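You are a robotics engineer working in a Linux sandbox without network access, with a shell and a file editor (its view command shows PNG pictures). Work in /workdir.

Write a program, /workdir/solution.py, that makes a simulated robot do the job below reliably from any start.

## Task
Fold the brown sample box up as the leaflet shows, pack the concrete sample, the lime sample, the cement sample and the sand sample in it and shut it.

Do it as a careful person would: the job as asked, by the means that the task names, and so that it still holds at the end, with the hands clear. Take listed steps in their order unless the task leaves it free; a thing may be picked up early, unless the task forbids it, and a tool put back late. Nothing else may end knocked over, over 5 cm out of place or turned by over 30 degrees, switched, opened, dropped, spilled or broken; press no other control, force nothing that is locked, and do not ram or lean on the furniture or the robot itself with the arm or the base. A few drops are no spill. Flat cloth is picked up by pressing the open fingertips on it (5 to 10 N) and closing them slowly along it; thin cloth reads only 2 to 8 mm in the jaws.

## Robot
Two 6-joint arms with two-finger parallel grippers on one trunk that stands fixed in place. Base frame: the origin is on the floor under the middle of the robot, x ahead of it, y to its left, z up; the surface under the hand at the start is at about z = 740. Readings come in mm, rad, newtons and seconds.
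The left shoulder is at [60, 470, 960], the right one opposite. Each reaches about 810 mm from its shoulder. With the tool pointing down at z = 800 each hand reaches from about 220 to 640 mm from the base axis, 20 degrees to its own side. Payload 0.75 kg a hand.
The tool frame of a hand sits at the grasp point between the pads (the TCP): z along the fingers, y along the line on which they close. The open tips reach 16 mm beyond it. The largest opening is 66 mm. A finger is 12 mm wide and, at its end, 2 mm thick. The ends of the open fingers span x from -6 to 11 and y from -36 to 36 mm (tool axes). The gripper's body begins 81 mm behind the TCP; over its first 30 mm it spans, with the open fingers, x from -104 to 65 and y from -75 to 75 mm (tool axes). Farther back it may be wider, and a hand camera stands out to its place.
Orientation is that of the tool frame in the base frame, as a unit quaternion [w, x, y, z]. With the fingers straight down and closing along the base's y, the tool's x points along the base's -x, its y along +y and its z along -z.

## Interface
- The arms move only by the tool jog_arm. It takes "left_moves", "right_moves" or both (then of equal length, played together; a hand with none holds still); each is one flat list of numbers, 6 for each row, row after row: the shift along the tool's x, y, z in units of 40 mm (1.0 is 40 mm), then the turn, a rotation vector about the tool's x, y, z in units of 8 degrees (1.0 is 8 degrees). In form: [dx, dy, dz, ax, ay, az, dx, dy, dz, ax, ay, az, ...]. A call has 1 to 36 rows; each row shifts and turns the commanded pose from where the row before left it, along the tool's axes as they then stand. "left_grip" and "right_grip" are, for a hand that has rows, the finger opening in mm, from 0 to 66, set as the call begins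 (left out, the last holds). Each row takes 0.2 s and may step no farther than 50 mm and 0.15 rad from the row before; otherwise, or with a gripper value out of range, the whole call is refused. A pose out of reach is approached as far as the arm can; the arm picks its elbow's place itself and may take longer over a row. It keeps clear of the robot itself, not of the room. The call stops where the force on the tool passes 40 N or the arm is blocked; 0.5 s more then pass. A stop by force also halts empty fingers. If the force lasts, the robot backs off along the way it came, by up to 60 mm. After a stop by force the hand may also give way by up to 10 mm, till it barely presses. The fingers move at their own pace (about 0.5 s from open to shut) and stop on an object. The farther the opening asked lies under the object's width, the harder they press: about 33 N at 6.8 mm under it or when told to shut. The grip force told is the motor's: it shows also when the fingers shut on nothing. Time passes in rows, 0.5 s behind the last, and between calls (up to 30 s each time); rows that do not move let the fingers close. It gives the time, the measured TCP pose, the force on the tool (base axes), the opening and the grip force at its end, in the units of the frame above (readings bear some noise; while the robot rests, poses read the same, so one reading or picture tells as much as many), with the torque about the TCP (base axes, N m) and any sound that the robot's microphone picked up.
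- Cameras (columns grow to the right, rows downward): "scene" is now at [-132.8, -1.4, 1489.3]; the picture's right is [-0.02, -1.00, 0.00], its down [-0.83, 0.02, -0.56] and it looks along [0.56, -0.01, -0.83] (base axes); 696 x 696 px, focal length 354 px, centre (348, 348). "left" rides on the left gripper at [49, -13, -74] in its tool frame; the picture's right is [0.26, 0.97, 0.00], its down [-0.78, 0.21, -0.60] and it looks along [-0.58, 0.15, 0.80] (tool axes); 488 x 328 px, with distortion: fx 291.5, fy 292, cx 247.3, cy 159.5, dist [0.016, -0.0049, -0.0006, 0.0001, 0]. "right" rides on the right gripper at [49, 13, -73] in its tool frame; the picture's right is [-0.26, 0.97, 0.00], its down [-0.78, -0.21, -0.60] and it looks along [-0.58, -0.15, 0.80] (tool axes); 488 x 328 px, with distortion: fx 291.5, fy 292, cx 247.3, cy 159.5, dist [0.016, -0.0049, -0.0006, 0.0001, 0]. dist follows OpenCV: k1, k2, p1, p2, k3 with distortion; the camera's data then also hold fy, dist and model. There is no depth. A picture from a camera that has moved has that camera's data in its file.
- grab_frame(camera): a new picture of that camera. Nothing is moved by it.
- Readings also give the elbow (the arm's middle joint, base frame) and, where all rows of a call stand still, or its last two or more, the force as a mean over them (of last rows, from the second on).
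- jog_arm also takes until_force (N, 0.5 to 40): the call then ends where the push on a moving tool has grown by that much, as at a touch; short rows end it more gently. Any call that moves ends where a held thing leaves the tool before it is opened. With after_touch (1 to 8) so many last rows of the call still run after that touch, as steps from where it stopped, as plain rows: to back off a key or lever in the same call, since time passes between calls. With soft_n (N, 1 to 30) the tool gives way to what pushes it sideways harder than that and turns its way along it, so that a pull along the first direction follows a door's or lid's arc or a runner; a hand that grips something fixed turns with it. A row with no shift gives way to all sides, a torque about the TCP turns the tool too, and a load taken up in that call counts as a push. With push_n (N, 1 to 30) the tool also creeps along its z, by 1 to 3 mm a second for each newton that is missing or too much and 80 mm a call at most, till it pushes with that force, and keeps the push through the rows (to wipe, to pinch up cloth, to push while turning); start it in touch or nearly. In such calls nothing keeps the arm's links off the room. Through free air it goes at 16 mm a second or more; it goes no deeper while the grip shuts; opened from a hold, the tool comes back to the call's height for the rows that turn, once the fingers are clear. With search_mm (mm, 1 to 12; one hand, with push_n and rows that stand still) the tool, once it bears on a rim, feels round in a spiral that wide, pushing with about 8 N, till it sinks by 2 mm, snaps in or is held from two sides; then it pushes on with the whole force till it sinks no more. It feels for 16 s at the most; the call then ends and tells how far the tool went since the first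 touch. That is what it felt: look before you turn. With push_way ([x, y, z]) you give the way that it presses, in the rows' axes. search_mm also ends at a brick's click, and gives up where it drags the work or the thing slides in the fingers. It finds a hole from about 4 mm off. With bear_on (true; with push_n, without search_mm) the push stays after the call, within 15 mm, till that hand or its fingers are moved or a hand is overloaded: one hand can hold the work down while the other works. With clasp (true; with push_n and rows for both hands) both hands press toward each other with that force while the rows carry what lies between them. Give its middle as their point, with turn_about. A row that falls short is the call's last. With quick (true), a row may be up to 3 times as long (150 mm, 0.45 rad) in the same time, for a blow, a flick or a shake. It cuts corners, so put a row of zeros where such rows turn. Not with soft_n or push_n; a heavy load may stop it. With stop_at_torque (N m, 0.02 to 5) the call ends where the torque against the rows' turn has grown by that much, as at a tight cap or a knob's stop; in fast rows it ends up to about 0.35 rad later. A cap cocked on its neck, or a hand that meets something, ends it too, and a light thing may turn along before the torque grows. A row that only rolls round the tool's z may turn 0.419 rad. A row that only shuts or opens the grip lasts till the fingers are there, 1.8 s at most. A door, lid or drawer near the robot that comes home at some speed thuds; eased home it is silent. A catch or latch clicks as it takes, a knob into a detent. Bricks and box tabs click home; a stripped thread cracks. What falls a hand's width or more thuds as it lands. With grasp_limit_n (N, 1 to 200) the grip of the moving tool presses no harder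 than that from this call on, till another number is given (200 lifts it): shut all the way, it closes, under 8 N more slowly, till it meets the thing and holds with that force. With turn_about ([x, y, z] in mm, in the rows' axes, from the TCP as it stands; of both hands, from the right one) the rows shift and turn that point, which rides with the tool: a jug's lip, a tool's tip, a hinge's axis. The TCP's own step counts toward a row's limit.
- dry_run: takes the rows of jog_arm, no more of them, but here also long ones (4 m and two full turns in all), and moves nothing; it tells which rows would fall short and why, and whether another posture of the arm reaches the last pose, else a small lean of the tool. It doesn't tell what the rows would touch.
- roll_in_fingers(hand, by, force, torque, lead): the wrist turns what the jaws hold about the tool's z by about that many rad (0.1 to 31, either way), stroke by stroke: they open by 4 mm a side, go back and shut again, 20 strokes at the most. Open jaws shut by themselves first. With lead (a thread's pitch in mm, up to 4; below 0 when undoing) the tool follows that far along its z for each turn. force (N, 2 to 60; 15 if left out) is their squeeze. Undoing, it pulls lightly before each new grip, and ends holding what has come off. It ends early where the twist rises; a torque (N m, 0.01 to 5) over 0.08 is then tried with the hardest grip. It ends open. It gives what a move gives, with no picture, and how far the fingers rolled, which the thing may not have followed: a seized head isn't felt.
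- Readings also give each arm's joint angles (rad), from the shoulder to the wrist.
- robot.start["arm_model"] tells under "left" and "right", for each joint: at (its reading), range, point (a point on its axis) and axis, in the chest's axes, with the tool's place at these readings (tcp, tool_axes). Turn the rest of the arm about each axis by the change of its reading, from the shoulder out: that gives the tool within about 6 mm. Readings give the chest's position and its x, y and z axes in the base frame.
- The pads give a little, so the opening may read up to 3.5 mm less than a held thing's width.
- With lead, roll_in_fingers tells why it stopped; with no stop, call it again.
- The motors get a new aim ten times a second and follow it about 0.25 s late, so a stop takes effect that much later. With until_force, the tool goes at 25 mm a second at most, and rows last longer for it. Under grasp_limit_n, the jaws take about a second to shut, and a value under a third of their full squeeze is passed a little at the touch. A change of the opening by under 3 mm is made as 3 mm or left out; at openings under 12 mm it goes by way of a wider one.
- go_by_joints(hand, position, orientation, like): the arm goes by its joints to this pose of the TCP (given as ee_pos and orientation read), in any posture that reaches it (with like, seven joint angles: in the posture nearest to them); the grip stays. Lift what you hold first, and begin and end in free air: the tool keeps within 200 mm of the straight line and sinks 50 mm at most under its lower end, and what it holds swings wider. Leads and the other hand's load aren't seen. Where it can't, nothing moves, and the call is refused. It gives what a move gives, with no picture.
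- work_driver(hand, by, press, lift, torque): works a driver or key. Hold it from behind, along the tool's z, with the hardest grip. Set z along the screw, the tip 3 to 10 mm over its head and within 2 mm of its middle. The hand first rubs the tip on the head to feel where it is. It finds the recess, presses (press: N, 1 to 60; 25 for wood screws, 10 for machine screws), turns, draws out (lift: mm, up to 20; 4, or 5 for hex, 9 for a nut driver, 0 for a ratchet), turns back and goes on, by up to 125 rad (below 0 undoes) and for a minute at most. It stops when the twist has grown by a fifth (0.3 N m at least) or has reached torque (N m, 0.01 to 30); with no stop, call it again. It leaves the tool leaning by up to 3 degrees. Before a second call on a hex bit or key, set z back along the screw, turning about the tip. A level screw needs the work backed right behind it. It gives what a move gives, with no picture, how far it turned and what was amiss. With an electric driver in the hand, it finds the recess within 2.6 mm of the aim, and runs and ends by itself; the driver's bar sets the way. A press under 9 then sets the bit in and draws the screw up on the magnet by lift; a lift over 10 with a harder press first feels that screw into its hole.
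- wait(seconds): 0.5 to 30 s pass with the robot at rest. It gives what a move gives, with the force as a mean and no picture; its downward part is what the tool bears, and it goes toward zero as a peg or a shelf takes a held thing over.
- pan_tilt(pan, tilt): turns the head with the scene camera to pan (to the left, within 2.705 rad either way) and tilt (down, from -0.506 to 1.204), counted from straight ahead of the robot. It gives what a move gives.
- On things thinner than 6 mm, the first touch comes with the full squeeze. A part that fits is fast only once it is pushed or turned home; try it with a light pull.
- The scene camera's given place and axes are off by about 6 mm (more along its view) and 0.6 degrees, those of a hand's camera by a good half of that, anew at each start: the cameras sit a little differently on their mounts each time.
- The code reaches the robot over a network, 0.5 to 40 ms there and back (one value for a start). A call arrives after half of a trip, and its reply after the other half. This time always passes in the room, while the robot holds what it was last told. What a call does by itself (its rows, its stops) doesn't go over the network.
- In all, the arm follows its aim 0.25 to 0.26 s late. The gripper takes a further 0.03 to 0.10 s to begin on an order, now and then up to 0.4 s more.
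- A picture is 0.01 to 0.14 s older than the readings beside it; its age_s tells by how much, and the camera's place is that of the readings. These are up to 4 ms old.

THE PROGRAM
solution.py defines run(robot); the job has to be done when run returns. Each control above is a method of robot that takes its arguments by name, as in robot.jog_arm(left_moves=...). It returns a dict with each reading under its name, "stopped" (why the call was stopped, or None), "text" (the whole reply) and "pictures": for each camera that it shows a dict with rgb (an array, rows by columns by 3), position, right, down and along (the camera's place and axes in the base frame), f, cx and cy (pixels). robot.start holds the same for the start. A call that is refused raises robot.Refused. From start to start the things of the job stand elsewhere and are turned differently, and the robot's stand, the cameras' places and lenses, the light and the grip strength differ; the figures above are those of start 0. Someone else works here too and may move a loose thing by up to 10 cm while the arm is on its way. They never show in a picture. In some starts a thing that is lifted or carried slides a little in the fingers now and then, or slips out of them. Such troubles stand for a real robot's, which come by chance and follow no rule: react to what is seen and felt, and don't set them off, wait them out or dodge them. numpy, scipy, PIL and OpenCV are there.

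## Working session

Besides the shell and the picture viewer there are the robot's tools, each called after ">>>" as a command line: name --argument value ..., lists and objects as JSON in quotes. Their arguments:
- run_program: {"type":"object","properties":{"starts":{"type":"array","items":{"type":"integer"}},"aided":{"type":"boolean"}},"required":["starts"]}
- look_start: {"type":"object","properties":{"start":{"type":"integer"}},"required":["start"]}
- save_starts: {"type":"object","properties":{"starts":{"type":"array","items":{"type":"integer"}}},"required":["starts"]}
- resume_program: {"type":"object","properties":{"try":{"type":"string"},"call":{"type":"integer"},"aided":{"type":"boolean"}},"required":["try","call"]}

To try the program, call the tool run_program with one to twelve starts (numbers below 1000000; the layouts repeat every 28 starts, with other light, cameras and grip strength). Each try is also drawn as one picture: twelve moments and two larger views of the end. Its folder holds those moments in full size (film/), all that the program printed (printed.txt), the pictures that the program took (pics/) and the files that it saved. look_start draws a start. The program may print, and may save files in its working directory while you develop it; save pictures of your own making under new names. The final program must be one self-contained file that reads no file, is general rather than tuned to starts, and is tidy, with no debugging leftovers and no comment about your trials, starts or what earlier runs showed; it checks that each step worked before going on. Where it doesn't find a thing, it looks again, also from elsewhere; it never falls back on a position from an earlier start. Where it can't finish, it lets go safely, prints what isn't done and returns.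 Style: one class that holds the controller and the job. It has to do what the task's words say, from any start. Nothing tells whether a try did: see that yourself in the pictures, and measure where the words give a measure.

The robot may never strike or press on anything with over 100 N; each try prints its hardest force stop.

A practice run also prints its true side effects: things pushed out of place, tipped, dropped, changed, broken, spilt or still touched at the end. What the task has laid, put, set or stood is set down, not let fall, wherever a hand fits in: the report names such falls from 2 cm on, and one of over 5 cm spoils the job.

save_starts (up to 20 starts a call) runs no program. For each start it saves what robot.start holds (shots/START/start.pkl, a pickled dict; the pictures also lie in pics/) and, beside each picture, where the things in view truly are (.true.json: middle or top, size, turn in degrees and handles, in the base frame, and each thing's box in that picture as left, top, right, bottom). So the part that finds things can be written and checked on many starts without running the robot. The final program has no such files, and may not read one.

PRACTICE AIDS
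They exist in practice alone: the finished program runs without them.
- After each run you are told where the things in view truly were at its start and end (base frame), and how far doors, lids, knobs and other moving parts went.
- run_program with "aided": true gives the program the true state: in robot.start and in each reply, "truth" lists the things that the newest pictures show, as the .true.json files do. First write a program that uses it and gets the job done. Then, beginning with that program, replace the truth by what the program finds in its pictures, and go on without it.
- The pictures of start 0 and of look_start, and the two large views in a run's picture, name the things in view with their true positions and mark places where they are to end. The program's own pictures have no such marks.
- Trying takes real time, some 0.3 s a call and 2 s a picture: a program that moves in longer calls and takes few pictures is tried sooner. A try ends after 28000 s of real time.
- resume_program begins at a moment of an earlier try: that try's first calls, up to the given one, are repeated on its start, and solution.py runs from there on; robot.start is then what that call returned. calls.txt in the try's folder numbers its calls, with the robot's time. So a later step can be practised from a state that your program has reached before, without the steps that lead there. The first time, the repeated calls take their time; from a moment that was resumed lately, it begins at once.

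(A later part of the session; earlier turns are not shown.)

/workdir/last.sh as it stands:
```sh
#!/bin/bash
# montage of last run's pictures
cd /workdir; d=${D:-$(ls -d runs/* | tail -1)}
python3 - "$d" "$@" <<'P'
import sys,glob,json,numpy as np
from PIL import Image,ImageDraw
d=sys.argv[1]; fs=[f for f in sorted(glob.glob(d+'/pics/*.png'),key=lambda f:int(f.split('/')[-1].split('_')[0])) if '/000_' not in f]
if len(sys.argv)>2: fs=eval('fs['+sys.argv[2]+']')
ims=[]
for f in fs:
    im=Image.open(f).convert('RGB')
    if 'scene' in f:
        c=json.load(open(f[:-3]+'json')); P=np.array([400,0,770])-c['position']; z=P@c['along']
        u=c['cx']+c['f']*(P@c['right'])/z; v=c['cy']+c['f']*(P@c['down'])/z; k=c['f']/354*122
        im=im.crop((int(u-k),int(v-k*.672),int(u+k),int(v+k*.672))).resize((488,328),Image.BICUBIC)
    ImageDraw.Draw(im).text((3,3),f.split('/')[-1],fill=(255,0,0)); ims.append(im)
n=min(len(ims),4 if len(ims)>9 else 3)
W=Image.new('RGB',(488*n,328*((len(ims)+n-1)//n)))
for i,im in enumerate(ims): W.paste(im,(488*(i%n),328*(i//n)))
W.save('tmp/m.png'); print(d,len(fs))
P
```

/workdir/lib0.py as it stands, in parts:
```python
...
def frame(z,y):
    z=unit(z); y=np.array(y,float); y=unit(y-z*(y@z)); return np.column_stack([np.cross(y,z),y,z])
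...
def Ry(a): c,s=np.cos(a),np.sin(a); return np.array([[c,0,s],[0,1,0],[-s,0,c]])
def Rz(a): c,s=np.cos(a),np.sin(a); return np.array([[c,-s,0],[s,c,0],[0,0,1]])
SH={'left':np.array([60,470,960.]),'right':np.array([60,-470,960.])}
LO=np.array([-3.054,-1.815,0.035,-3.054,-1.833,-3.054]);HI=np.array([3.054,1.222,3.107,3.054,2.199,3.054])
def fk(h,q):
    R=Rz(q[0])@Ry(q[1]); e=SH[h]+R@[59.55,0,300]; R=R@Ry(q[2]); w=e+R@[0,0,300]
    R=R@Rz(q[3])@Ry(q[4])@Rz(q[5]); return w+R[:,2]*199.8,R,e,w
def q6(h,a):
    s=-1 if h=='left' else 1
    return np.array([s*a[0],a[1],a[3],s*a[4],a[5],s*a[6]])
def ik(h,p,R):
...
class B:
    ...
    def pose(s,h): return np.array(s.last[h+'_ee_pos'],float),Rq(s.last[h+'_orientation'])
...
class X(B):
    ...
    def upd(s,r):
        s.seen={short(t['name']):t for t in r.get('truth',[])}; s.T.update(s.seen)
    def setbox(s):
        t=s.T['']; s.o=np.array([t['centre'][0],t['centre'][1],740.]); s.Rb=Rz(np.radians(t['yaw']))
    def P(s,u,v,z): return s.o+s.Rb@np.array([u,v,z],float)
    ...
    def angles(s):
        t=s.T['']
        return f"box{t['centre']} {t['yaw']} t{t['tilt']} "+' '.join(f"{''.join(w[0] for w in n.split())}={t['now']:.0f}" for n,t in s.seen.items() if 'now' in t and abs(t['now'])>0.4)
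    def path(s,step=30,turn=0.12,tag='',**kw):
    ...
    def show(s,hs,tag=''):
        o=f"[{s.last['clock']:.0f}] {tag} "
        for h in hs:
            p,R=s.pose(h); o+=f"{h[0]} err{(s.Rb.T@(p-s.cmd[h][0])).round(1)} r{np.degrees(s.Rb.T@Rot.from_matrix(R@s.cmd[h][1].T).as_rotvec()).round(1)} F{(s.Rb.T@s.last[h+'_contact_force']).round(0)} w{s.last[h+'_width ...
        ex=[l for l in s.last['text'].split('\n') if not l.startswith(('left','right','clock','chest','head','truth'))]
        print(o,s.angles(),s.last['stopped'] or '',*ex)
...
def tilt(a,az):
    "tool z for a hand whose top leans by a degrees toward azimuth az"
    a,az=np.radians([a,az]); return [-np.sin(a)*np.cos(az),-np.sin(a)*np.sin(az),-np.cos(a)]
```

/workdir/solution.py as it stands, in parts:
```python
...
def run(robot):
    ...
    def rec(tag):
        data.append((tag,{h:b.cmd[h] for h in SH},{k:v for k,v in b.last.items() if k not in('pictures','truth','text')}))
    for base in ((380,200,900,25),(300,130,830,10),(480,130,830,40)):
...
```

View /workdir/tmp/m.png

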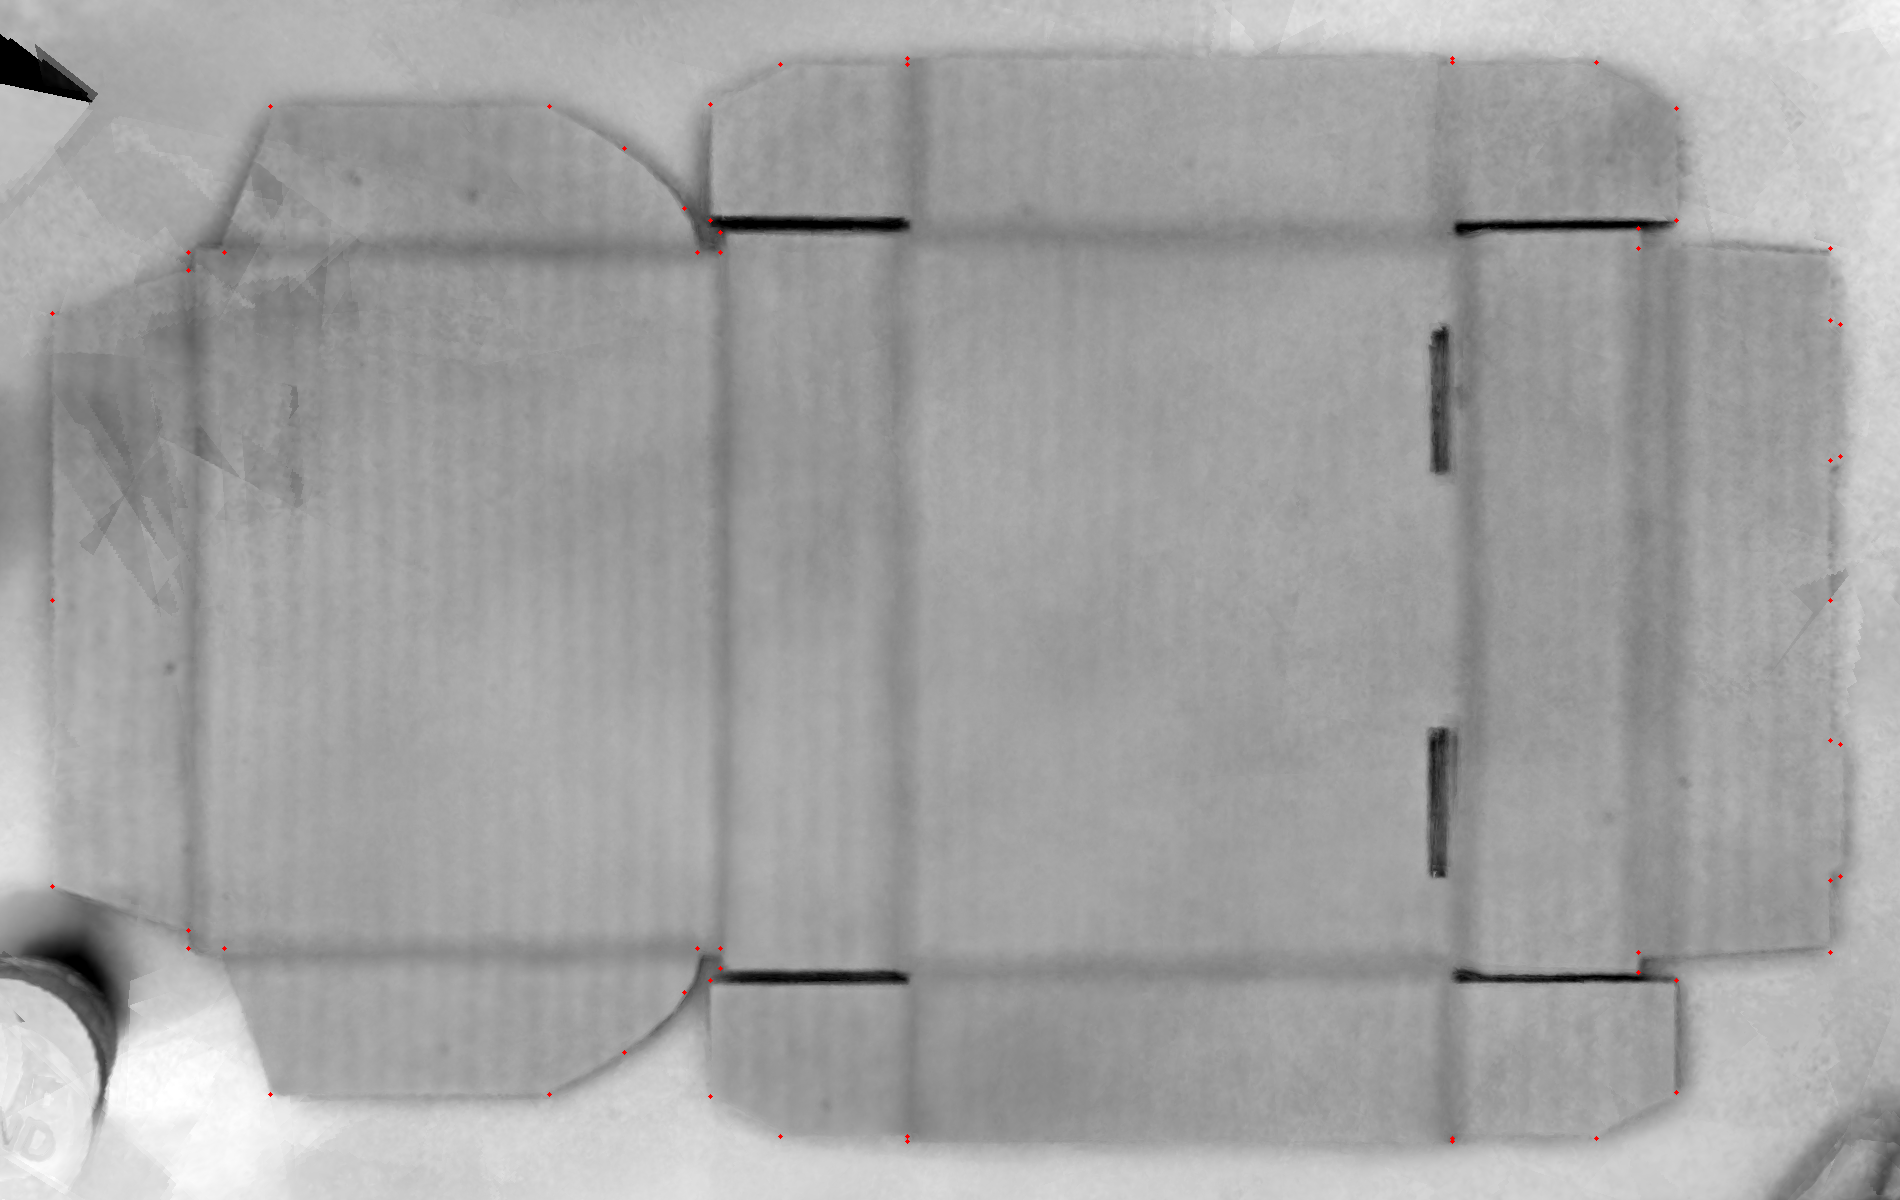

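```bash
cd /workdir && cat >> lib0.py <<'E'
def jac(h,q):
    p,R,e,w=fk(h,q); R0=Rz(q[0]);R2=R0@Ry(q[1]+q[2]);R3=R2@Rz(q[3])
    ax=[np.array([0,0,1.]),R0[:,1],R0[:,1],R2[:,2],R3[:,1],R[:,2]];pt=[SH[h],SH[h],e,w,w,w]
    return np.array([np.r_[np.cross(a,p-o)/1000,a] for a,o in zip(ax,pt)]).T
E
cat > tmp/id2.py <<'E'
import sys; sys.path.insert(0,'/workdir')
from lib0 import *
from scipy.optimize import least_squares
for s in (0,17,21):
    D=pickle.load(open(f'runs/007_start{s}/id.pkl','rb'))
    for h in SH:
        QM=np.array([q6(h,r[h+'_joint angles']) for t,c,r in D]); W=np.array([np.r_[r[h+'_contact_force'],r[h+'_ft_torque']] for t,c,r in D]); J=np.array([jac(h,q) for q in QM])
        def E(x): return np.array([ik(h,c[h][0]+x[:3],c[h][1]@Rot.from_rotvec(x[3:6]/1000).as_matrix()) for t,c,r in D])-QM
        def f(x):
            tau=E(x)*x[6:12]+x[13:19]
            w=-np.linalg.solve(J@J.transpose(0,2,1)+x[12]**2*np.eye(6),(J@tau[...,None]))[...,0]
            return np.r_[((w-W)/[.5,.5,.5,.02,.02,.02]).ravel(),x[:3]/2,x[3:6]/10,x[13:]/.5]
        r=least_squares(f,np.r_[np.zeros(6),43,265,227,10,37,10,.03,np.zeros(6)]);print(s,h,r.x[:6].round(1),r.x[6:12].round(0),r.x[12].round(3),r.x[13:],r.fun[:-12].reshape(-1,6).std(0))
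E
python3 tmp/id2.py
```

```text
0 left [  6.8   3.4  -1.4  -2.  -11.8   0. ] [-15.  22.  -4.   1.  21.  -1.] 0.055 [ 0.26 -0.42 -0.35 -0.02  0.12  0.01] [4.38 3.7  3.56 3.79 4.67 3.27]
0 right [ 3.1  4.5  0.8 -6.9 -5.2 -0. ] [-8. 15.  2.  2. 13. -1.] 0.064 [-0.05 -0.26 -0.26  0.   -0.06  0.01] [4.22 3.46 3.94 3.71 3.86 3.08]
17 left [ -8.9   7.2   0.9   2.1 -15.1   0.2] [ 6. 24. -2. -0. 17. -0.] 0.071 [ 0.04  0.64 -0.23 -0.02  0.41 -0.01] [4.02 3.55 3.4  3.52 5.04 3.22]
17 right [-14.3   0.7   4.3 -14.1 -13.    0.1] [ 3. 20. -5.  0. 14. -0.] 0.065 [-0.1   0.63  0.04  0.02  0.41  0.01] [4.16 3.4  3.31 3.56 4.08 2.84]
21 left [ -5.7   3.1   0.1   3.3 -11.7   0. ] [-2. 17. -4.  0. 18. -0.] 0.075 [-0.01  0.2  -0.08 -0.    0.39 -0.  ] [4.2  3.84 3.73 3.36 5.29 3.03]
21 right [-2.1 -0.4  0.4 -5.3 -0.2 -0. ] [ 8. 17. -2.  2. 16. -2.] 0.072 [-0.05 -0.04 -0.24  0.01  0.05  0.01] [4.38 3.69 3.85 3.2  3.58 2.97]
```

```bash
cd /workdir && cat > tmp/id2.py <<'E'
import sys; sys.path.insert(0,'/workdir')
from lib0 import *
from scipy.optimize import least_squares
for s in (0,21):
    D=pickle.load(open(f'runs/007_start{s}/id.pkl','rb'))
    for h in SH:
        QM=np.array([q6(h,r[h+'_joint angles']) for t,c,r in D]); W=np.array([np.r_[r[h+'_contact_force'],r[h+'_ft_torque']] for t,c,r in D]); J=np.array([jac(h,q) for q in QM])
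        QC=np.array([ik(h,*c[h]) for t,c,r in D]); E=QC-QM; dq=np.diff(QM,axis=0,prepend=QM[:1])
        for k in (0,1,2):
          sl=slice(32*k+1,32*k+32)
          for name,Xx in(('E',E[sl]),('E+sgn',np.c_[E[sl],np.tanh(dq[sl]/.003)*.01])):
            A=np.c_[Xx,np.ones(len(Xx))]; c=np.linalg.lstsq(A,W[sl],rcond=None)[0]
            res=(W[sl]-A@c); print(s,h,k,name,(res.std(0)*np.sqrt(len(A)/(len(A)-A.shape[1]))),W[sl].std(0))
            if s==0 and h=='left' and k==0: print(-c@J[sl].mean(0))
E
python3 tmp/id2.py
```

```text
0 left 0 E [1.09 0.82 0.49 0.05 0.1  0.03] [2.29 1.56 2.19 0.09 0.18 0.06]
[[  8.4   14.71  -3.15   5.47  -8.02   2.79]
 [  7.63  69.96  -8.72   1.28 -23.71  -0.21]
 [-19.13  64.21 149.13   6.55  68.53  -0.73]
 [ -8.39 -18.25 -46.78   6.63 -15.95   8.72]
 [ -6.07  -0.16  19.12  -2.03  35.46  -1.26]
 [ -5.76 -26.96 -55.89   3.34 -20.59   6.95]
 [ -0.08  -0.2    0.68  -0.06   0.43  -0.06]]
0 left 0 E+sgn [0.73 0.66 0.38 0.04 0.08 0.02] [2.29 1.56 2.19 0.09 0.18 0.06]
[[  25.15   23.37   20.64    8.55  -14.73    0.39]
 [   6.42   74.86    4.63   -1.36  -17.6    -2.93]
 [ -14.53   64.69  157.22    8.8    69.58   -0.41]
 [   3.01  -24.72 -117.44    4.68  -58.18    9.53]
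 [ -11.07    1.16   56.21    2.63   45.62    1.48]
 [  -3.19  -39.45 -123.14    0.99  -54.34    9.11]
 [  -2.79    1.91   -7.47   -1.45   -1.15   -0.15]
 [   2.58  -12.49  -39.97    5.    -19.42    6.11]
 [ -15.88   -0.97   25.16   -4.15   20.94   -1.57]
 [  -4.6    -5.33   23.5     2.29   14.64    1.33]
 [   5.15   -3.63  -30.91   -2.62   -8.35   -1.46]
 [  -0.36   13.3    39.12    2.12   16.42   -0.94]
 [  -0.17   -0.19    1.25   -0.03    0.76   -0.05]]
0 left 1 E [0.77 1.17 0.69 0.11 0.09 0.04] [1.64 2.27 1.9  0.18 0.11 0.05]
0 left 1 E+sgn [0.43 0.61 0.53 0.03 0.03 0.03] [1.64 2.27 1.9  0.18 0.11 0.05]
0 left 2 E [1.25 0.64 0.66 0.04 0.07 0.08] [2.38 1.55 1.81 0.06 0.14 0.12]
0 left 2 E+sgn [1.23 0.57 0.65 0.03 0.07 0.05] [2.38 1.55 1.81 0.06 0.14 0.12]
0 right 0 E [0.93 0.72 0.85 0.05 0.07 0.03] [2.26 1.59 2.18 0.07 0.14 0.05]
0 right 0 E+sgn [0.99 0.73 0.81 0.04 0.05 0.03] [2.26 1.59 2.18 0.07 0.14 0.05]
0 right 1 E [1.03 1.22 0.57 0.08 0.06 0.03] [1.76 2.24 1.83 0.11 0.1  0.05]
0 right 1 E+sgn [0.95 0.85 0.49 0.05 0.03 0.03] [1.76 2.24 1.83 0.11 0.1  0.05]
0 right 2 E [0.9  0.77 0.48 0.04 0.07 0.06] [2.36 1.49 1.73 0.06 0.11 0.1 ]
0 right 2 E+sgn [0.77 0.66 0.51 0.04 0.04 0.04] [2.36 1.49 1.73 0.06 0.11 0.1 ]
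21 left 0 E [1.2  0.82 0.77 0.06 0.13 0.05] [2.1  1.51 2.15 0.08 0.16 0.06]
21 left 0 E+sgn [0.97 0.69 0.6  0.04 0.08 0.02] [2.1  1.51 2.15 0.08 0.16 0.06]
21 left 1 E [0.87 1.36 0.67 0.09 0.06 0.03] [1.47 2.44 1.95 0.16 0.1  0.05]
21 left 1 E+sgn [0.74 1.06 0.7  0.06 0.03 0.03] [1.47 2.44 1.95 0.16 0.1  0.05]
21 left 2 E [1.01 0.68 0.59 0.03 0.07 0.06] [2.34 1.56 1.8  0.06 0.14 0.13]
21 left 2 E+sgn [1.06 0.66 0.5  0.03 0.06 0.06] [2.34 1.56 1.8  0.06 0.14 0.13]
21 right 0 E [1.22 0.96 0.56 0.05 0.08 0.04] [2.22 1.61 2.03 0.07 0.13 0.06]
21 right 0 E+sgn [0.84 0.73 0.44 0.03 0.05 0.03] [2.22 1.61 2.03 0.07 0.13 0.06]
21 right 1 E [0.9  0.88 0.7  0.06 0.05 0.03] [1.57 2.04 1.98 0.11 0.1  0.05]
21 right 1 E+sgn [0.82 0.75 0.74 0.05 0.03 0.02] [1.57 2.04 1.98 0.11 0.1  0.05]
21 right 2 E [1.1  0.66 0.55 0.04 0.04 0.07] [2.57 1.67 1.99 0.06 0.1  0.09]
21 right 2 E+sgn [0.87 0.64 0.46 0.03 0.03 0.04] [2.57 1.67 1.99 0.06 0.1  0.09]
```

```bash
cd /workdir && cat > lib1.py <<'E'
KP=np.array([43,265,227,10.4,37,10.4])*0.75
DEAD=np.array([1.5,11.5,8,4,5,4])*1e-3
BIAS=np.array([0,-2,0,0,-1.5,0])*1e-3
LOG=[]
def log(*a):
    LOG.append(' '.join(str(x) for x in a)); open('log.txt','w').write('\n'.join(LOG)+'\n')
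class C(X):
    def __init__(s,robot):
        super().__init__(robot)
        s.des={h:s.cmd[h]+(np.zeros(3),np.zeros(3)) for h in SH}; s.play={h:np.zeros(6) for h in SH}; s.q={h:ik(h,*s.cmd[h]) for h in SH}
        s.trim={h:np.zeros(6) for h in SH}; s.data=[]; s.dp={h:np.zeros(3) for h in SH}
        try:
            st=pickle.loads(STATE)
            for k in st: setattr(s,k,st[k])
        except NameError: pass
    def wp(s,tip,z,y,off=(2.5,0,16),F=(0,0,0)):
        R=s.Rb@frame(z,y); return s.P(*tip),R,np.array(off,float),s.Rb@np.array(F,float)
    def aim(s,h,w):
        p,R,off,F=w; q=ik(h,p+s.dp[h]-R@off,R)
        if q is None: raise Exception(f'unreach {h} {p}')
        if (q<LO).any() or (q>HI).any(): log('LIMIT',h,q)
        s.play[h]=np.clip(s.play[h]+(q-s.q[h])/(DEAD*.25),-1,1); s.q[h]=q
        tau=jac(h,q).T@np.r_[F,np.cross(R@off/1000,F)]
        return fk(h,q+tau/KP+DEAD*s.play[h]+BIAS+s.trim[h])[:2]
    def mv(s,step=30,turn=0.1,tag='',n=1,**kw):
        tg={h:kw.pop(h) for h in('left','right') if h in kw}
        tg={h:(v if isinstance(v,list) else [v]) for h,v in tg.items()}
        m=max(len(v) for v in tg.values()); cm={h:[] for h in tg}
        for k in range(m):
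            N=n; seg={}
            for h,v in tg.items():
                p,R,off,F=v[min(k,len(v)-1)]; p0,R0,off0,F0=s.des[h]; p0=p0+R0@(off-off0)
                rv=Rot.from_matrix(R0.T@R).as_rotvec(); seg[h]=(p0,p,R0,rv,off,F0,F); s.des[h]=(p,R,off,F)
                N=max(N,int(np.ceil(np.linalg.norm(p-p0)/step-1e-6)),int(np.ceil(np.linalg.norm(rv)/turn)),int(np.ceil(np.linalg.norm(F-F0)/3)))
            for h,(p0,p,R0,rv,off,F0,F) in seg.items():
                for t in np.arange(1,N+1)/N: cm[h].append(s.aim(h,(p0+(p-p0)*t,R0@Rot.from_rotvec(rv*t).as_matrix(),off,F0+(F-F0)*t)))
        show=s.show; s.show=lambda *a:None
        s.path(step=49,turn=.148,**cm,**kw); s.show=show; s.show(tg,tag)
        s.data.append((tag,dict(s.cmd),dict(s.des),{k:v for k,v in s.last.items() if k not in('pictures','text')}))
    def tip(s,h):
        p,R=s.pose(h); return s.Rb.T@(p+R@s.des[h][2]-s.o-s.dp[h])
    def show(s,hs,tag=''):
        o=f"[{s.last['clock']:.0f}] {tag} "
        for h in hs:
            p,R=s.pose(h); o+=f"{h[0]} at{s.tip(h).round(1)} e{(s.tip(h)-s.Rb.T@(s.des[h][0]-s.o)).round(1)} r{np.degrees(s.Rb.T@Rot.from_matrix(R@s.des[h][1].T).as_rotvec()).round(0)} F{(s.Rb.T@s.last[h+'_contact_force']).round(0)} w{s.last[h+'_width']} "
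        ex=[l for l in s.last['text'].split('\n') if not l.startswith(('left','right','clock','chest','head','truth'))]
        log(o.replace('  ',' ').replace('  ',' ').replace('[ ','['),s.angles(),s.last['stopped'] or '',*ex)
    def pic(s,c):
        r=s.r.grab_frame(camera=c); s.upd(r); log('pic',c,s.angles()); s.log.append((c,s.last,r)); return r
    def save(s): pickle.dump(s.log,open('log.pkl','wb')); pickle.dump(s.data,open('data.pkl','wb'))
E
cat lib0.py lib1.py > solution.py; cat >> solution.py <<'E'
def run(robot):
    b=C(robot)
    H=lambda z,f=0:b.wp((0,40,z),tilt(30,100),[1,0,0],F=(0,0,-f))
    b.mv(left=H(120),left_grip=0)
    b.mv(left=H(30));b.mv(left=H(8),step=8)
    for f in (0,4,8,12): b.mv(left=H(6,f),tag=f'f{f}')
    b.setbox()
    F=lambda u,z,f=(0,0,0),t=12:b.wp((u,-45,z),tilt(t,180),[-1,0,0],(2.5,33,16),f)
    b.mv(right=F(-147,120))
    for z in (30,10,5,0): b.mv(right=F(-147,z),step=10,tag=f'z{z}')
    b.mv(right=F(-147,-1,(0,0,-3)))
    b.pic('right')
    for u,f in ((-142,3),(-137,4),(-134,6),(-134,8)): b.mv(right=F(u,-1,(f,0,-3)),step=2,tag=f'u{u}')
    b.pic('right')
    for a in (0,5,10,20,30,45,60):
        c,sn=np.cos(np.radians(a)),np.sin(np.radians(a))
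        b.mv(right=F(-91.5-43*c,43*sn,(6*c+sn*2,0,-6*sn+c*1)),step=2,tag=f'a{a}')
    b.pic('right'); b.pic('scene')
    b.save()
E
```

```text
(no output)
```

>>> run_program --starts '[0]' --aided true

```text
start 0: the program ran to its end; ended at 32 s after 28 calls; force stops 0; side effects: parcel is still touched; picture: runs/008_start0/film.png
truly, at the start (base frame, mm): brown sample box middle [389.0, -81.0, 741.0], turned -6.0 degrees; concrete sample middle [363.0, -315.0, 754.0], turned 24.0 degrees; brown sample box inside top [390.0, -79.0, 743.0], turned -6.0 degrees; lime sample middle [431.0, 248.0, 756.0], turned 72.0 degrees; cement sample middle [579.0, -413.0, 756.0], turned -174.0 degrees; sand sample middle [308.0, 218.0, 756.0], turned -118.0 degrees; brown sample box back wall middle [399.0, 12.0, 741.0], turned to -0.0 degrees (shut 90.0, open 0.0); brown sample box lid middle [407.0, 100.0, 741.0], turned to 0.0 degrees (shut 90.0, open 0.0); brown sample box left back ear middle [286.0, 23.0, 741.0], turned to 0.0 degrees (shut 90.0, open 0.0); brown sample box left lid wing middle [305.0, 113.0, 741.0], turned to 0.0 degrees (shut 90.0, open 0.0); brown sample box inner wall middle [375.0, -223.0, 741.0], turned to 0.0 degrees (shut 90.0, open 0.0); brown sample box wall top middle [378.0, -198.0, 741.0], turned to -0.0 degrees (shut 90.0, open 0.0); brown sample box front wall middle [380.0, -174.0, 741.0], turned to -0.0 degrees (shut 90.0, open 0.0); brown sample box left front ear middle [268.0, -164.0, 741.0], turned to -0.0 degrees (shut 90.0, open 0.0); brown sample box left side middle [277.0, -70.0, 741.0], turned to 0.0 degrees (shut 90.0, open 0.0); brown sample box lid flap middle [416.0, 183.0, 741.0], turned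 to 0.0 degrees (shut 90.0, open 0.0)
truly, at the end (base frame, mm): brown sample box middle [390.0, -80.0, 741.0], turned -5.0 degrees; concrete sample middle [363.0, -315.0, 754.0], turned 24.0 degrees; brown sample box inside top [391.0, -78.0, 743.0], turned -5.0 degrees; lime sample middle [431.0, 248.0, 756.0], turned 72.0 degrees; cement sample middle [579.0, -413.0, 756.0], turned -174.0 degrees; sand sample middle [308.0, 218.0, 756.0], turned -118.0 degrees; brown sample box back wall middle [399.0, 13.0, 741.0], turned to 0.1 degrees (shut 90.0, open 0.0); brown sample box front wall middle [382.0, -173.0, 742.0], turned to 0.3 degrees (shut 90.0, open 0.0); brown sample box left front ear middle [269.0, -165.0, 742.0], turned to 0.0 degrees (shut 90.0, open 0.0); brown sample box wall top middle [380.0, -198.0, 742.0], turned to -0.0 degrees (shut 90.0, open 0.0); brown sample box left side middle [278.0, -70.0, 742.0], turned to 0.1 degrees (shut 90.0, open 0.0); brown sample box inner wall middle [378.0, -222.0, 742.0], turned to -0.0 degrees (shut 90.0, open 0.0); brown sample box right back ear middle [511.0, 2.0, 742.0], turned to 0.1 degrees (shut 90.0, open 0.0); brown sample box right side middle [503.0, -90.0, 742.0], turned to 0.1 degrees (shut 90.0, open 0.0); brown sample box left back ear middle [286.0, 23.0, 742.0], turned to 0.2 degrees (shut 90.0, open 0.0); brown sample box lid middle [407.0, 101.0, 742.0], turned to -0.1 degrees (shut 90.0, open 0.0)
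truly, parts that move: brown sample box back wall turns from 90 (shut) to 0 (open) degrees: -0 at the start, -0 to 0.1 on the way, 0.1 at the end; brown sample box lid turns from 90 (shut) to 0 (open) degrees: 0 at the start, -0.1 to 0 on the way, -0.1 at the end; brown sample box left back ear turns from 90 (shut) to 0 (open) degrees: 0 at the start, 0 to 0.2 on the way, 0.2 at the end; brown sample box left lid wing turns from 90 (shut) to 0 (open) degrees: 0 at the start, 0 to 0 on the way, 0 at the end; brown sample box inner wall turns from 90 (shut) to 0 (open) degrees: 0 at the start, 0 to 0 on the way, -0 at the end; brown sample box wall top turns from 90 (shut) to 0 (open) degrees: -0 at the start, -0 to -0 on the way, -0 at the end; brown sample box front wall turns from 90 (shut) to 0 (open) degrees: -0 at the start, -0 to 0.3 on the way, 0.3 at the end; brown sample box left front ear turns from 90 (shut) to 0 (open) degrees: -0 at the start, -0 to -0 on the way, 0 at the end
```

```bash
cd /workdir && ./last.sh; cat $(ls -d runs/* | tail -1)/log.txt
```

```text
runs/008_start0 4
[4] l at[0.2 40.6 119.6] e[0.2 0.6 -0.4] r[0. -0. 0.] F[-7. 6. 1.] w0.0  box[389.0, -81.0, 741.0] -6.0 t0  
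[5] l at[0.6 39.8 30.6] e[0.6 -0.2 0.6] r[-0. -0. -0.] F[1. -2. 2.] w0.0  box[389.0, -81.0, 741.0] -6.0 t0  
[6] l at[1.8 40.6 7.9] e[1.8 0.6 -0.1] r[0. 0. 0.] F[-6. 6. 2.] w0.0  box[389.0, -81.0, 741.0] -6.0 t0  
[7] f0 l at[1.6 39.8 7.7] e[1.6 -0.2 1.7] r[0. 0. 0.] F[-6. 6. 5.] w0.0  box[390.0, -81.0, 742.0] -6.0 t0  
[8] f4 l at[2.4 39.2 7.3] e[2.4 -0.8 1.3] r[0. -1. -1.] F[-2. 1. 9.] w0.0  box[390.0, -81.0, 741.0] -6.0 t0  
[9] f8 l at[2.5 39.1 7. ] e[2.5 -0.9 1. ] r[1. -1. -1.] F[-2. 0. 14.] w0.0  box[390.0, -81.0, 741.0] -6.0 t0  
[10] f12 l at[1.9 39.4 6.8] e[1.9 -0.6 0.8] r[1. -2. -2.] F[1. -4. 20.] w0.0  box[390.0, -81.0, 741.0] -6.0 t0  
[13] r at[-146.4 -47.8 117. ] e[0.6 -2.8 -3. ] r[-1. -0. 0.] F[-0. -3. 1.] w66.1  box[390.0, -81.0, 741.0] -6.0 t0  
[16] z30 r at[-145.6 -46.1 28.9] e[1.4 -1.1 -1.1] r[-0. -0. -0.] F[0. 1. 2.] w66.1  box[390.0, -81.0, 741.0] -6.0 t0  
[17] z10 r at[-145.2 -45.8 8.9] e[1.8 -0.8 -1.1] r[-0. -0. -0.] F[-0. 1. 2.] w66.1  box[390.0, -81.0, 741.0] -6.0 t0  
[17] z5 r at[-145.1 -45.7 3.9] e[1.9 -0.7 -1.1] r[-0. -0. 0.] F[0. 1. 3.] w66.1  box[390.0, -81.0, 741.0] -6.0 t0  
[18] z0 r at[-145.1 -46.6 -0. ] e[1.9 -1.6 -0. ] r[-0. -0. 0.] F[0. 0. 3.] w66.1  box[390.0, -81.0, 741.0] -6.0 t0  
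[19] r at[-145.1 -46.7 -0.1] e[1.9 -1.7 0.9] r[-0. -0. 0.] F[-1. 0. 2.] w66.1  box[390.0, -81.0, 741.0] -6.0 t0  
pic right box[390.0, -81.0, 741.0] -6.0 t0 
[20] u-142 r at[-133.7 -45.5 1.9] e[8.3 -0.5 2.9] r[-1. -1. 2.] F[-8. -2. 9.] w66.1  box[391.0, -80.0, 741.0] -5.0 t0  
[21] u-137 r at[-107.4 -52.8 3.7] e[29.6 -7.8 4.7] r[-1. -3. 0.] F[-2. -3. 2.] w66.1  box[391.0, -80.0, 741.0] -5.0 t0  
[22] u-134 r at[-92.7 -57.4 5.2] e[41.3 -12.4 6.2] r[-1. -4. 1.] F[-2. -4. 2.] w66.1  box[391.0, -80.0, 741.0] -5.0 t0  
[23] u-134 r at[-79.5 -62.6 6.4] e[54.5 -17.6 7.4] r[-1. -5. 1.] F[-3. -4. 2.] w66.1  box[391.0, -80.0, 741.0] -5.0 t0  
pic right box[391.0, -80.0, 741.0] -5.0 t0 
[24] a0 r at[-89.8 -55.5 6.9] e[44.7 -10.5 6.9] r[-1. -4. 1.] F[1. 1. -3.] w66.1  box[391.0, -80.0, 741.0] -5.0 t0  
[25] a5 r at[-90.3 -54.7 12.5] e[44. -9.7 8.8] r[-1. -4. 1.] F[1. 2. -5.] w66.1  box[391.0, -80.0, 741.0] -5.0 t0  
[26] a10 r at[-88.1 -53.7 17.5] e[45.8 -8.7 10. ] r[-0. -5. 1.] F[1. 3. -5.] w66.1  box[391.0, -80.0, 741.0] -5.0 t0  
[27] a20 r at[-86.2 -56.3 22.1] e[45.7 -11.3 7.4] r[-1. -5. 1.] F[1. 1. -4.] w66.1  box[391.0, -80.0, 741.0] -5.0 t0  
[28] a30 r at[-83.6 -58.5 27.5] e[45.1 -13.5 6. ] r[-2. -5. 1.] F[-1. 0. -5.] w66.1  box[391.0, -80.0, 741.0] -5.0 t0  
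[30] a45 r at[-81. -59. 34.4] e[40.9 -14. 4. ] r[-1. -4. 1.] F[0. 1. -4.] w66.1  box[391.0, -80.0, 741.0] -5.0 t0  
[32] a60 r at[-79.5 -57.6 39.2] e[33.5 -12.6 2. ] r[-2. -4. 1.] F[0. -0. -5.] w66.1  box[390.0, -80.0, 741.0] -5.0 t0  
pic right box[390.0, -80.0, 741.0] -5.0 t0 
pic scene box[390.0, -80.0, 741.0] -5.0 t0 
```

View /workdir/tmp/m.png

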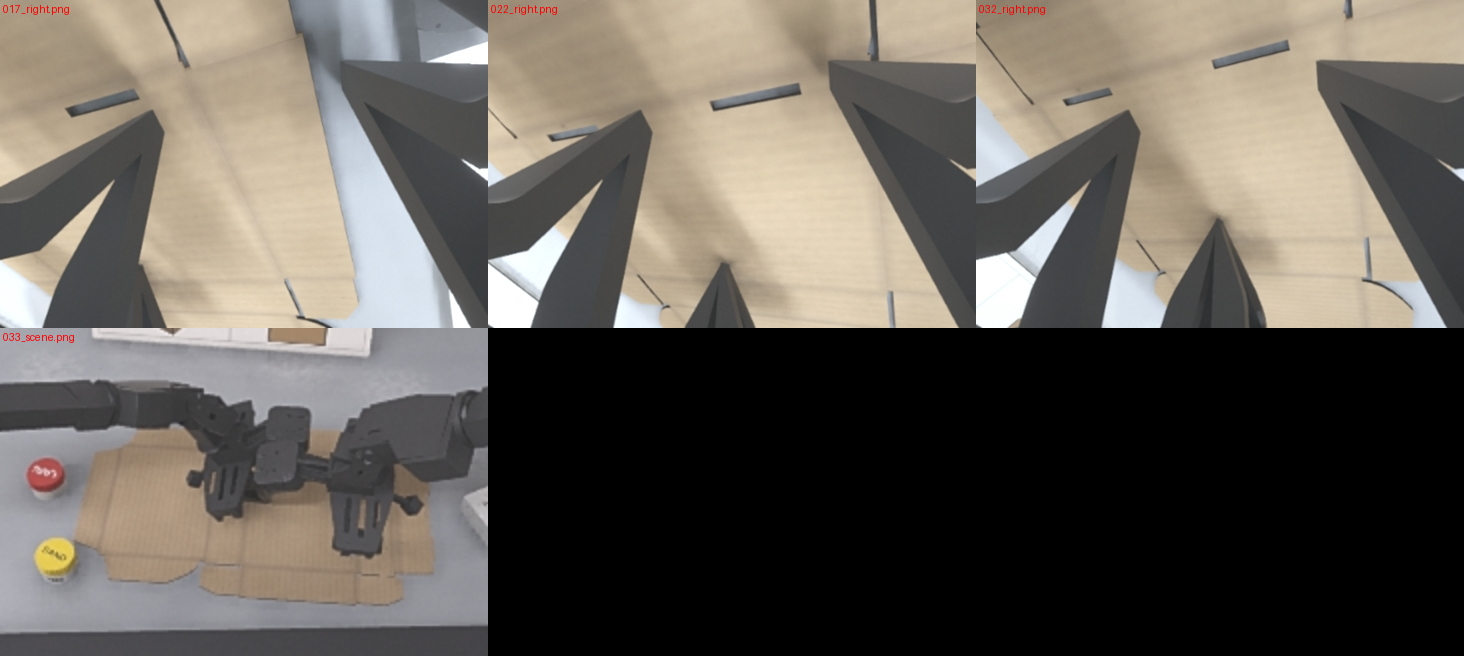

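```bash
cd /workdir && sed -i 's/10.4\])\*0.75/10.4])/' lib1.py && cat lib0.py lib1.py > solution.py; cat >> solution.py <<'E'
def run(robot):
    b=C(robot)
    H=lambda z,f=0:b.wp((0,40,z),tilt(30,100),[1,0,0],F=(0,0,-f))
    F=lambda u,z,f=(0,0,0),t=12:b.wp((u,-45,z),tilt(t,180),[-1,0,0],(2.5,33,16),f)
    b.mv(left=H(120),left_grip=0,right=F(-147,120))
    b.mv(left=H(30));b.mv(left=H(8),step=8)
    b.mv(left=H(6,15))
    b.setbox()
    b.mv(right=[F(-144,10),F(-144,-1)],step=10)
    for f in (3,6,9): b.mv(right=F(-144,-1,(0,0,-f)),tag=f'f{f}')
    for u,f in ((-144,2),(-142,3),(-140,4),(-138,5),(-136,6),(-134,7),(-134,9)): b.mv(right=F(u,-1,(f,0,-8)),step=2,tag=f'u{u}')
    b.pic('right')
    for f in (5,2,0): b.mv(right=F(-134,-1,(8,0,-f)),tag=f'f{f}')
    for a in (0,5,10,20,30,45,60):
        c,sn=np.cos(np.radians(a)),np.sin(np.radians(a))
        b.mv(right=F(-91.5-43*c,43*sn,(6*c+sn*2,0,-6*sn+c*1)),step=2,tag=f'a{a}')
    b.pic('right'); b.pic('scene')
    b.save()
E
```

```text
(no output)
```

>>> run_program --starts '[0]' --aided true

```text
start 0: the program ran to its end; ended at 30 s after 28 calls; force stops 0; side effects: parcel is still touched; picture: runs/009_start0/film.png
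truly, at the start (base frame, mm): brown sample box middle [389.0, -81.0, 741.0], turned -6.0 degrees; concrete sample middle [363.0, -315.0, 754.0], turned 24.0 degrees; brown sample box inside top [390.0, -79.0, 743.0], turned -6.0 degrees; lime sample middle [431.0, 248.0, 756.0], turned 72.0 degrees; cement sample middle [579.0, -413.0, 756.0], turned -174.0 degrees; sand sample middle [308.0, 218.0, 756.0], turned -118.0 degrees; brown sample box back wall middle [399.0, 12.0, 741.0], turned to -0.0 degrees (shut 90.0, open 0.0); brown sample box lid middle [407.0, 100.0, 741.0], turned to 0.0 degrees (shut 90.0, open 0.0); brown sample box left back ear middle [286.0, 23.0, 741.0], turned to 0.0 degrees (shut 90.0, open 0.0); brown sample box left lid wing middle [305.0, 113.0, 741.0], turned to 0.0 degrees (shut 90.0, open 0.0); brown sample box inner wall middle [375.0, -223.0, 741.0], turned to 0.0 degrees (shut 90.0, open 0.0); brown sample box wall top middle [378.0, -198.0, 741.0], turned to -0.0 degrees (shut 90.0, open 0.0); brown sample box front wall middle [380.0, -174.0, 741.0], turned to -0.0 degrees (shut 90.0, open 0.0); brown sample box left front ear middle [268.0, -164.0, 741.0], turned to -0.0 degrees (shut 90.0, open 0.0); brown sample box left side middle [277.0, -70.0, 741.0], turned to 0.0 degrees (shut 90.0, open 0.0); brown sample box lid flap middle [416.0, 183.0, 741.0], turned to 0.0 degrees (shut 90.0, open 0.0)
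truly, at the end (base frame, mm): brown sample box middle [409.0, -72.0, 741.0], turned 3.0 degrees; concrete sample middle [363.0, -315.0, 754.0], turned 24.0 degrees; brown sample box inside top [409.0, -70.0, 743.0], turned 3.0 degrees; lime sample middle [431.0, 248.0, 756.0], turned 72.0 degrees; cement sample middle [579.0, -413.0, 756.0], turned -174.0 degrees; sand sample middle [307.0, 219.0, 756.0], turned -118.0 degrees; brown sample box back wall middle [405.0, 21.0, 741.0], turned to 0.2 degrees (shut 90.0, open 0.0); brown sample box left front ear middle [301.0, -172.0, 742.0], turned to 0.0 degrees (shut 90.0, open 0.0); brown sample box left side middle [296.0, -77.0, 742.0], turned to 0.9 degrees (shut 90.0, open 0.0); brown sample box front wall middle [414.0, -165.0, 742.0], turned to 0.0 degrees (shut 90.0, open 0.0); brown sample box wall top middle [415.0, -190.0, 742.0], turned to -0.0 degrees (shut 90.0, open 0.0); brown sample box right back ear middle [518.0, 26.0, 742.0], turned to 0.1 degrees (shut 90.0, open 0.0); brown sample box left back ear middle [292.0, 15.0, 742.0], turned to 0.3 degrees (shut 90.0, open 0.0); brown sample box right side middle [522.0, -67.0, 742.0], turned to 0.1 degrees (shut 90.0, open 0.0); brown sample box inner wall middle [416.0, -214.0, 742.0], turned to -0.0 degrees (shut 90.0, open 0.0); brown sample box lid middle [401.0, 109.0, 742.0], turned to -0.2 degrees (shut 90.0, open 0.0)
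truly, parts that move: brown sample box back wall turns from 90 (shut) to 0 (open) degrees: -0 at the start, -0 to 0.2 on the way, 0.2 at the end; brown sample box lid turns from 90 (shut) to 0 (open) degrees: 0 at the start, -0.2 to 0 on the way, -0.2 at the end; brown sample box left back ear turns from 90 (shut) to 0 (open) degrees: 0 at the start, 0 to 0.3 on the way, 0.3 at the end; brown sample box left lid wing turns from 90 (shut) to 0 (open) degrees: 0 at the start, 0 to 0 on the way, 0 at the end; brown sample box inner wall turns from 90 (shut) to 0 (open) degrees: 0 at the start, 0 to 0 on the way, -0 at the end; brown sample box wall top turns from 90 (shut) to 0 (open) degrees: -0 at the start, -0 to -0 on the way, -0 at the end; brown sample box front wall turns from 90 (shut) to 0 (open) degrees: -0 at the start, -0 to -0 on the way, 0 at the end; brown sample box left front ear turns from 90 (shut) to 0 (open) degrees: -0 at the start, -0 to -0 on the way, 0 at the end
```

```bash
cd /workdir && ./last.sh; cat $(ls -d runs/* | tail -1)/log.txt
```

```text
runs/009_start0 3
[4] l at[0.7 41. 119.8] e[0.7 1. -0.2] r[0. 0. 0.] F[-7. 6. 1.] w0.0 r at[-145.6 -46.6 117.8] e[1.4 -1.6 -2.2] r[-0. -0. -0.] F[-1. -1. 2.] w66.1  box[389.0, -81.0, 741.0] -6.0 t0  
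[5] l at[0.8 39.9 30.5] e[0.8 -0.1 0.5] r[-0. 0. 0.] F[2. -0. 2.] w0.0  box[389.0, -81.0, 741.0] -6.0 t0  
[6] l at[1.2 40.9 8.4] e[1.2 0.9 0.4] r[0. -0. -0.] F[-6. 6. 3.] w0.0  box[389.0, -81.0, 741.0] -6.0 t0  
[8] l at[1.7 40. 7.1] e[1.7 -0. 1.1] r[1. -2. -2.] F[0. -3. 19.] w0.0  box[389.0, -81.0, 741.0] -6.0 t0  
[11] r at[-142.9 -46.3 -1.1] e[1.1 -1.3 -0.1] r[-0. -0. 0.] F[-2. -3. 11.] w66.1  box[389.0, -81.0, 741.0] -6.0 t0  
[12] f3 r at[-142.9 -46.3 -1.1] e[1.1 -1.3 -0.1] r[-0. -0. 0.] F[-4. -6. 13.] w65.8  box[389.0, -81.0, 741.0] -6.0 t0  
[13] f6 r at[-142.9 -46.3 -1.1] e[1.1 -1.3 -0.1] r[-0. -0. 0.] F[-2. -1. 18.] w65.8  box[389.0, -81.0, 741.0] -6.0 t0  
[14] f9 r at[-142.9 -46.3 -1.1] e[1.1 -1.3 -0.1] r[-0. -0. 0.] F[-2. -1. 18.] w65.8  box[389.0, -81.0, 741.0] -6.0 t0  
[14] u-144 r at[-142.6 -46.2 -1.1] e[1.4 -1.2 -0.1] r[-1. -1. 1.] F[-6. -4. 15.] w66.1  box[389.0, -81.0, 741.0] -6.0 t0  
[15] u-142 r at[-142.4 -46.2 -0.9] e[-0.4 -1.2 0.1] r[-1. -1. 3.] F[-11. -5. 17.] w66.1  box[389.0, -81.0, 741.0] -6.0 t0  
[16] u-140 r at[-139.9 -45.6 -0.8] e[0.1 -0.6 0.2] r[-1. -1. 3.] F[-13. -9. 14.] w66.1  box[389.0, -81.0, 741.0] -6.0 t0  
[16] u-138 r at[-135.3 -45.2 -0.6] e[2.7 -0.2 0.4] r[-1. -2. 3.] F[-11. -4. 6.] w66.1  box[389.0, -80.0, 741.0] -6.0 t0  
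[17] u-136 r at[-134.7 -45.3 -0.5] e[1.3 -0.3 0.5] r[-1. -2. 4.] F[-15. -5. 14.] w66.1  box[390.0, -80.0, 741.0] -6.0 t0  
[18] u-134 r at[-130.1 -46.5 -0.6] e[3.9 -1.5 0.4] r[-1. -2. 4.] F[-15. -4. 14.] w66.1  box[393.0, -79.0, 741.0] -4.0 t0  
[19] u-134 r at[-119.1 -49.1 -0.2] e[14.9 -4.1 0.8] r[-2. -3. 4.] F[-15. -5. 11.] w66.1  box[402.0, -75.0, 741.0] -1.0 t0  
pic right box[402.0, -75.0, 741.0] -1.0 t0 
[20] f5 r at[-118.1 -49.1 -0.4] e[15.9 -4.1 0.6] r[-2. -3. 4.] F[-13. -6. 9.] w66.1  box[402.0, -75.0, 741.0] -1.0 t0  
[20] f2 r at[-108.9 -52.2 -0.3] e[25.1 -7.2 0.7] r[-2. -3. 3.] F[-8. -3. 4.] w66.1  box[409.0, -72.0, 741.0] 2.0 t0  
[21] f0 r at[-108.6 -52.3 -0.3] e[25.4 -7.3 0.7] r[-2. -3. 3.] F[-10. -5. 1.] w66.1  box[409.0, -72.0, 741.0] 3.0 t0  
[22] a0 r at[-108.5 -52.5 -0.3] e[26. -7.5 -0.3] r[-2. -3. 2.] F[-2. 1. -3.] w66.1  box[409.0, -72.0, 741.0] 3.0 t0  
[23] a5 r at[-108.1 -52.5 3.8] e[26.2 -7.5 0. ] r[-1. -3. 2.] F[-3. 2. -8.] w66.1  box[409.0, -72.0, 741.0] 3.0 t0 ls=6 
[24] a10 r at[-99. -52.8 10.4] e[34.9 -7.8 2.9] r[-1. -3. 0.] F[1. 1. -4.] w66.1  box[409.0, -72.0, 741.0] 3.0 t0 ls=1 
[25] a20 r at[-96.7 -52.6 17.4] e[35.2 -7.6 2.7] r[-1. -3. 1.] F[0. 1. -5.] w66.1  box[409.0, -72.0, 741.0] 3.0 t0 ls=1 
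[26] a30 r at[-94.6 -54.2 23.4] e[34.2 -9.2 1.9] r[-1. -3. 1.] F[1. 0. -5.] w66.1  box[409.0, -72.0, 741.0] 3.0 t0 ls=1 
[28] a45 r at[-91.4 -55.6 30.7] e[30.5 -10.6 0.3] r[-1. -3. 1.] F[1. 1. -5.] w66.1  box[409.0, -72.0, 741.0] 3.0 t0 ls=1 
[30] a60 r at[-87. -55.4 36.3] e[26. -10.4 -0.9] r[-1. -3. 0.] F[-1. -1. -4.] w66.1  box[409.0, -72.0, 741.0] 3.0 t0 ls=1 
pic right box[409.0, -72.0, 741.0] 3.0 t0 ls=1
pic scene box[409.0, -72.0, 741.0] 3.0 t0 ls=1
```

View /workdir/tmp/m.png

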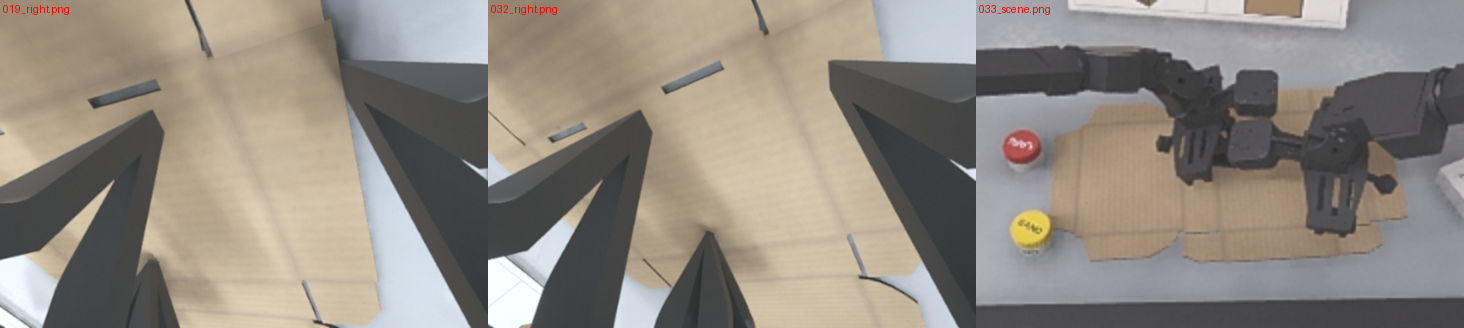

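```bash
cd /workdir && cat lib0.py lib1.py > solution.py; cat >> solution.py <<'E'
def run(robot):
    b=C(robot)
    H=lambda z,f=0,fu=0:b.wp((50,10,z),tilt(42,100),[1,0,0],F=(fu,0,-f))
    F=lambda u,z,f=(0,0,0),t=15:b.wp((u,10,z),tilt(t,180),[-1,0,0],(2.5,33,16),f)
    b.mv(left=H(120),left_grip=0,right=F(-147,120))
    b.mv(left=H(30));b.mv(left=H(8),step=8)
    b.mv(left=H(7,22))
    b.setbox()
    b.mv(right=[F(-143,10),F(-143,-1)],step=10)
    b.mv(right=F(-143,-1,(0,0,-4)))
    b.mv(right=F(-135,-1,(6,0,-4)),left=H(7,22,-3),step=2)
    b.pic('right')
    b.mv(right=F(-135,-1,(6,0,0)))
    for aa in ((0,5,10),(15,20),(25,30),(35,40,45),(50,55,60),(65,70,75),(80,85,90)):
        L=[]
        for a in aa:
            c,sn=np.cos(np.radians(a)),np.sin(np.radians(a)); r=6; t=2
            L.append(F(-91.5-43.5*c,43.5*sn-1,(r*c+sn*t,0,-r*sn+c*t)))
        b.mv(right=L,step=2,tag=f'a{a}')
    b.pic('right'); b.pic('scene')
    b.mv(right=F(-140,70)); b.pic('right')
    b.save()
E
```

```text
(no output)
```

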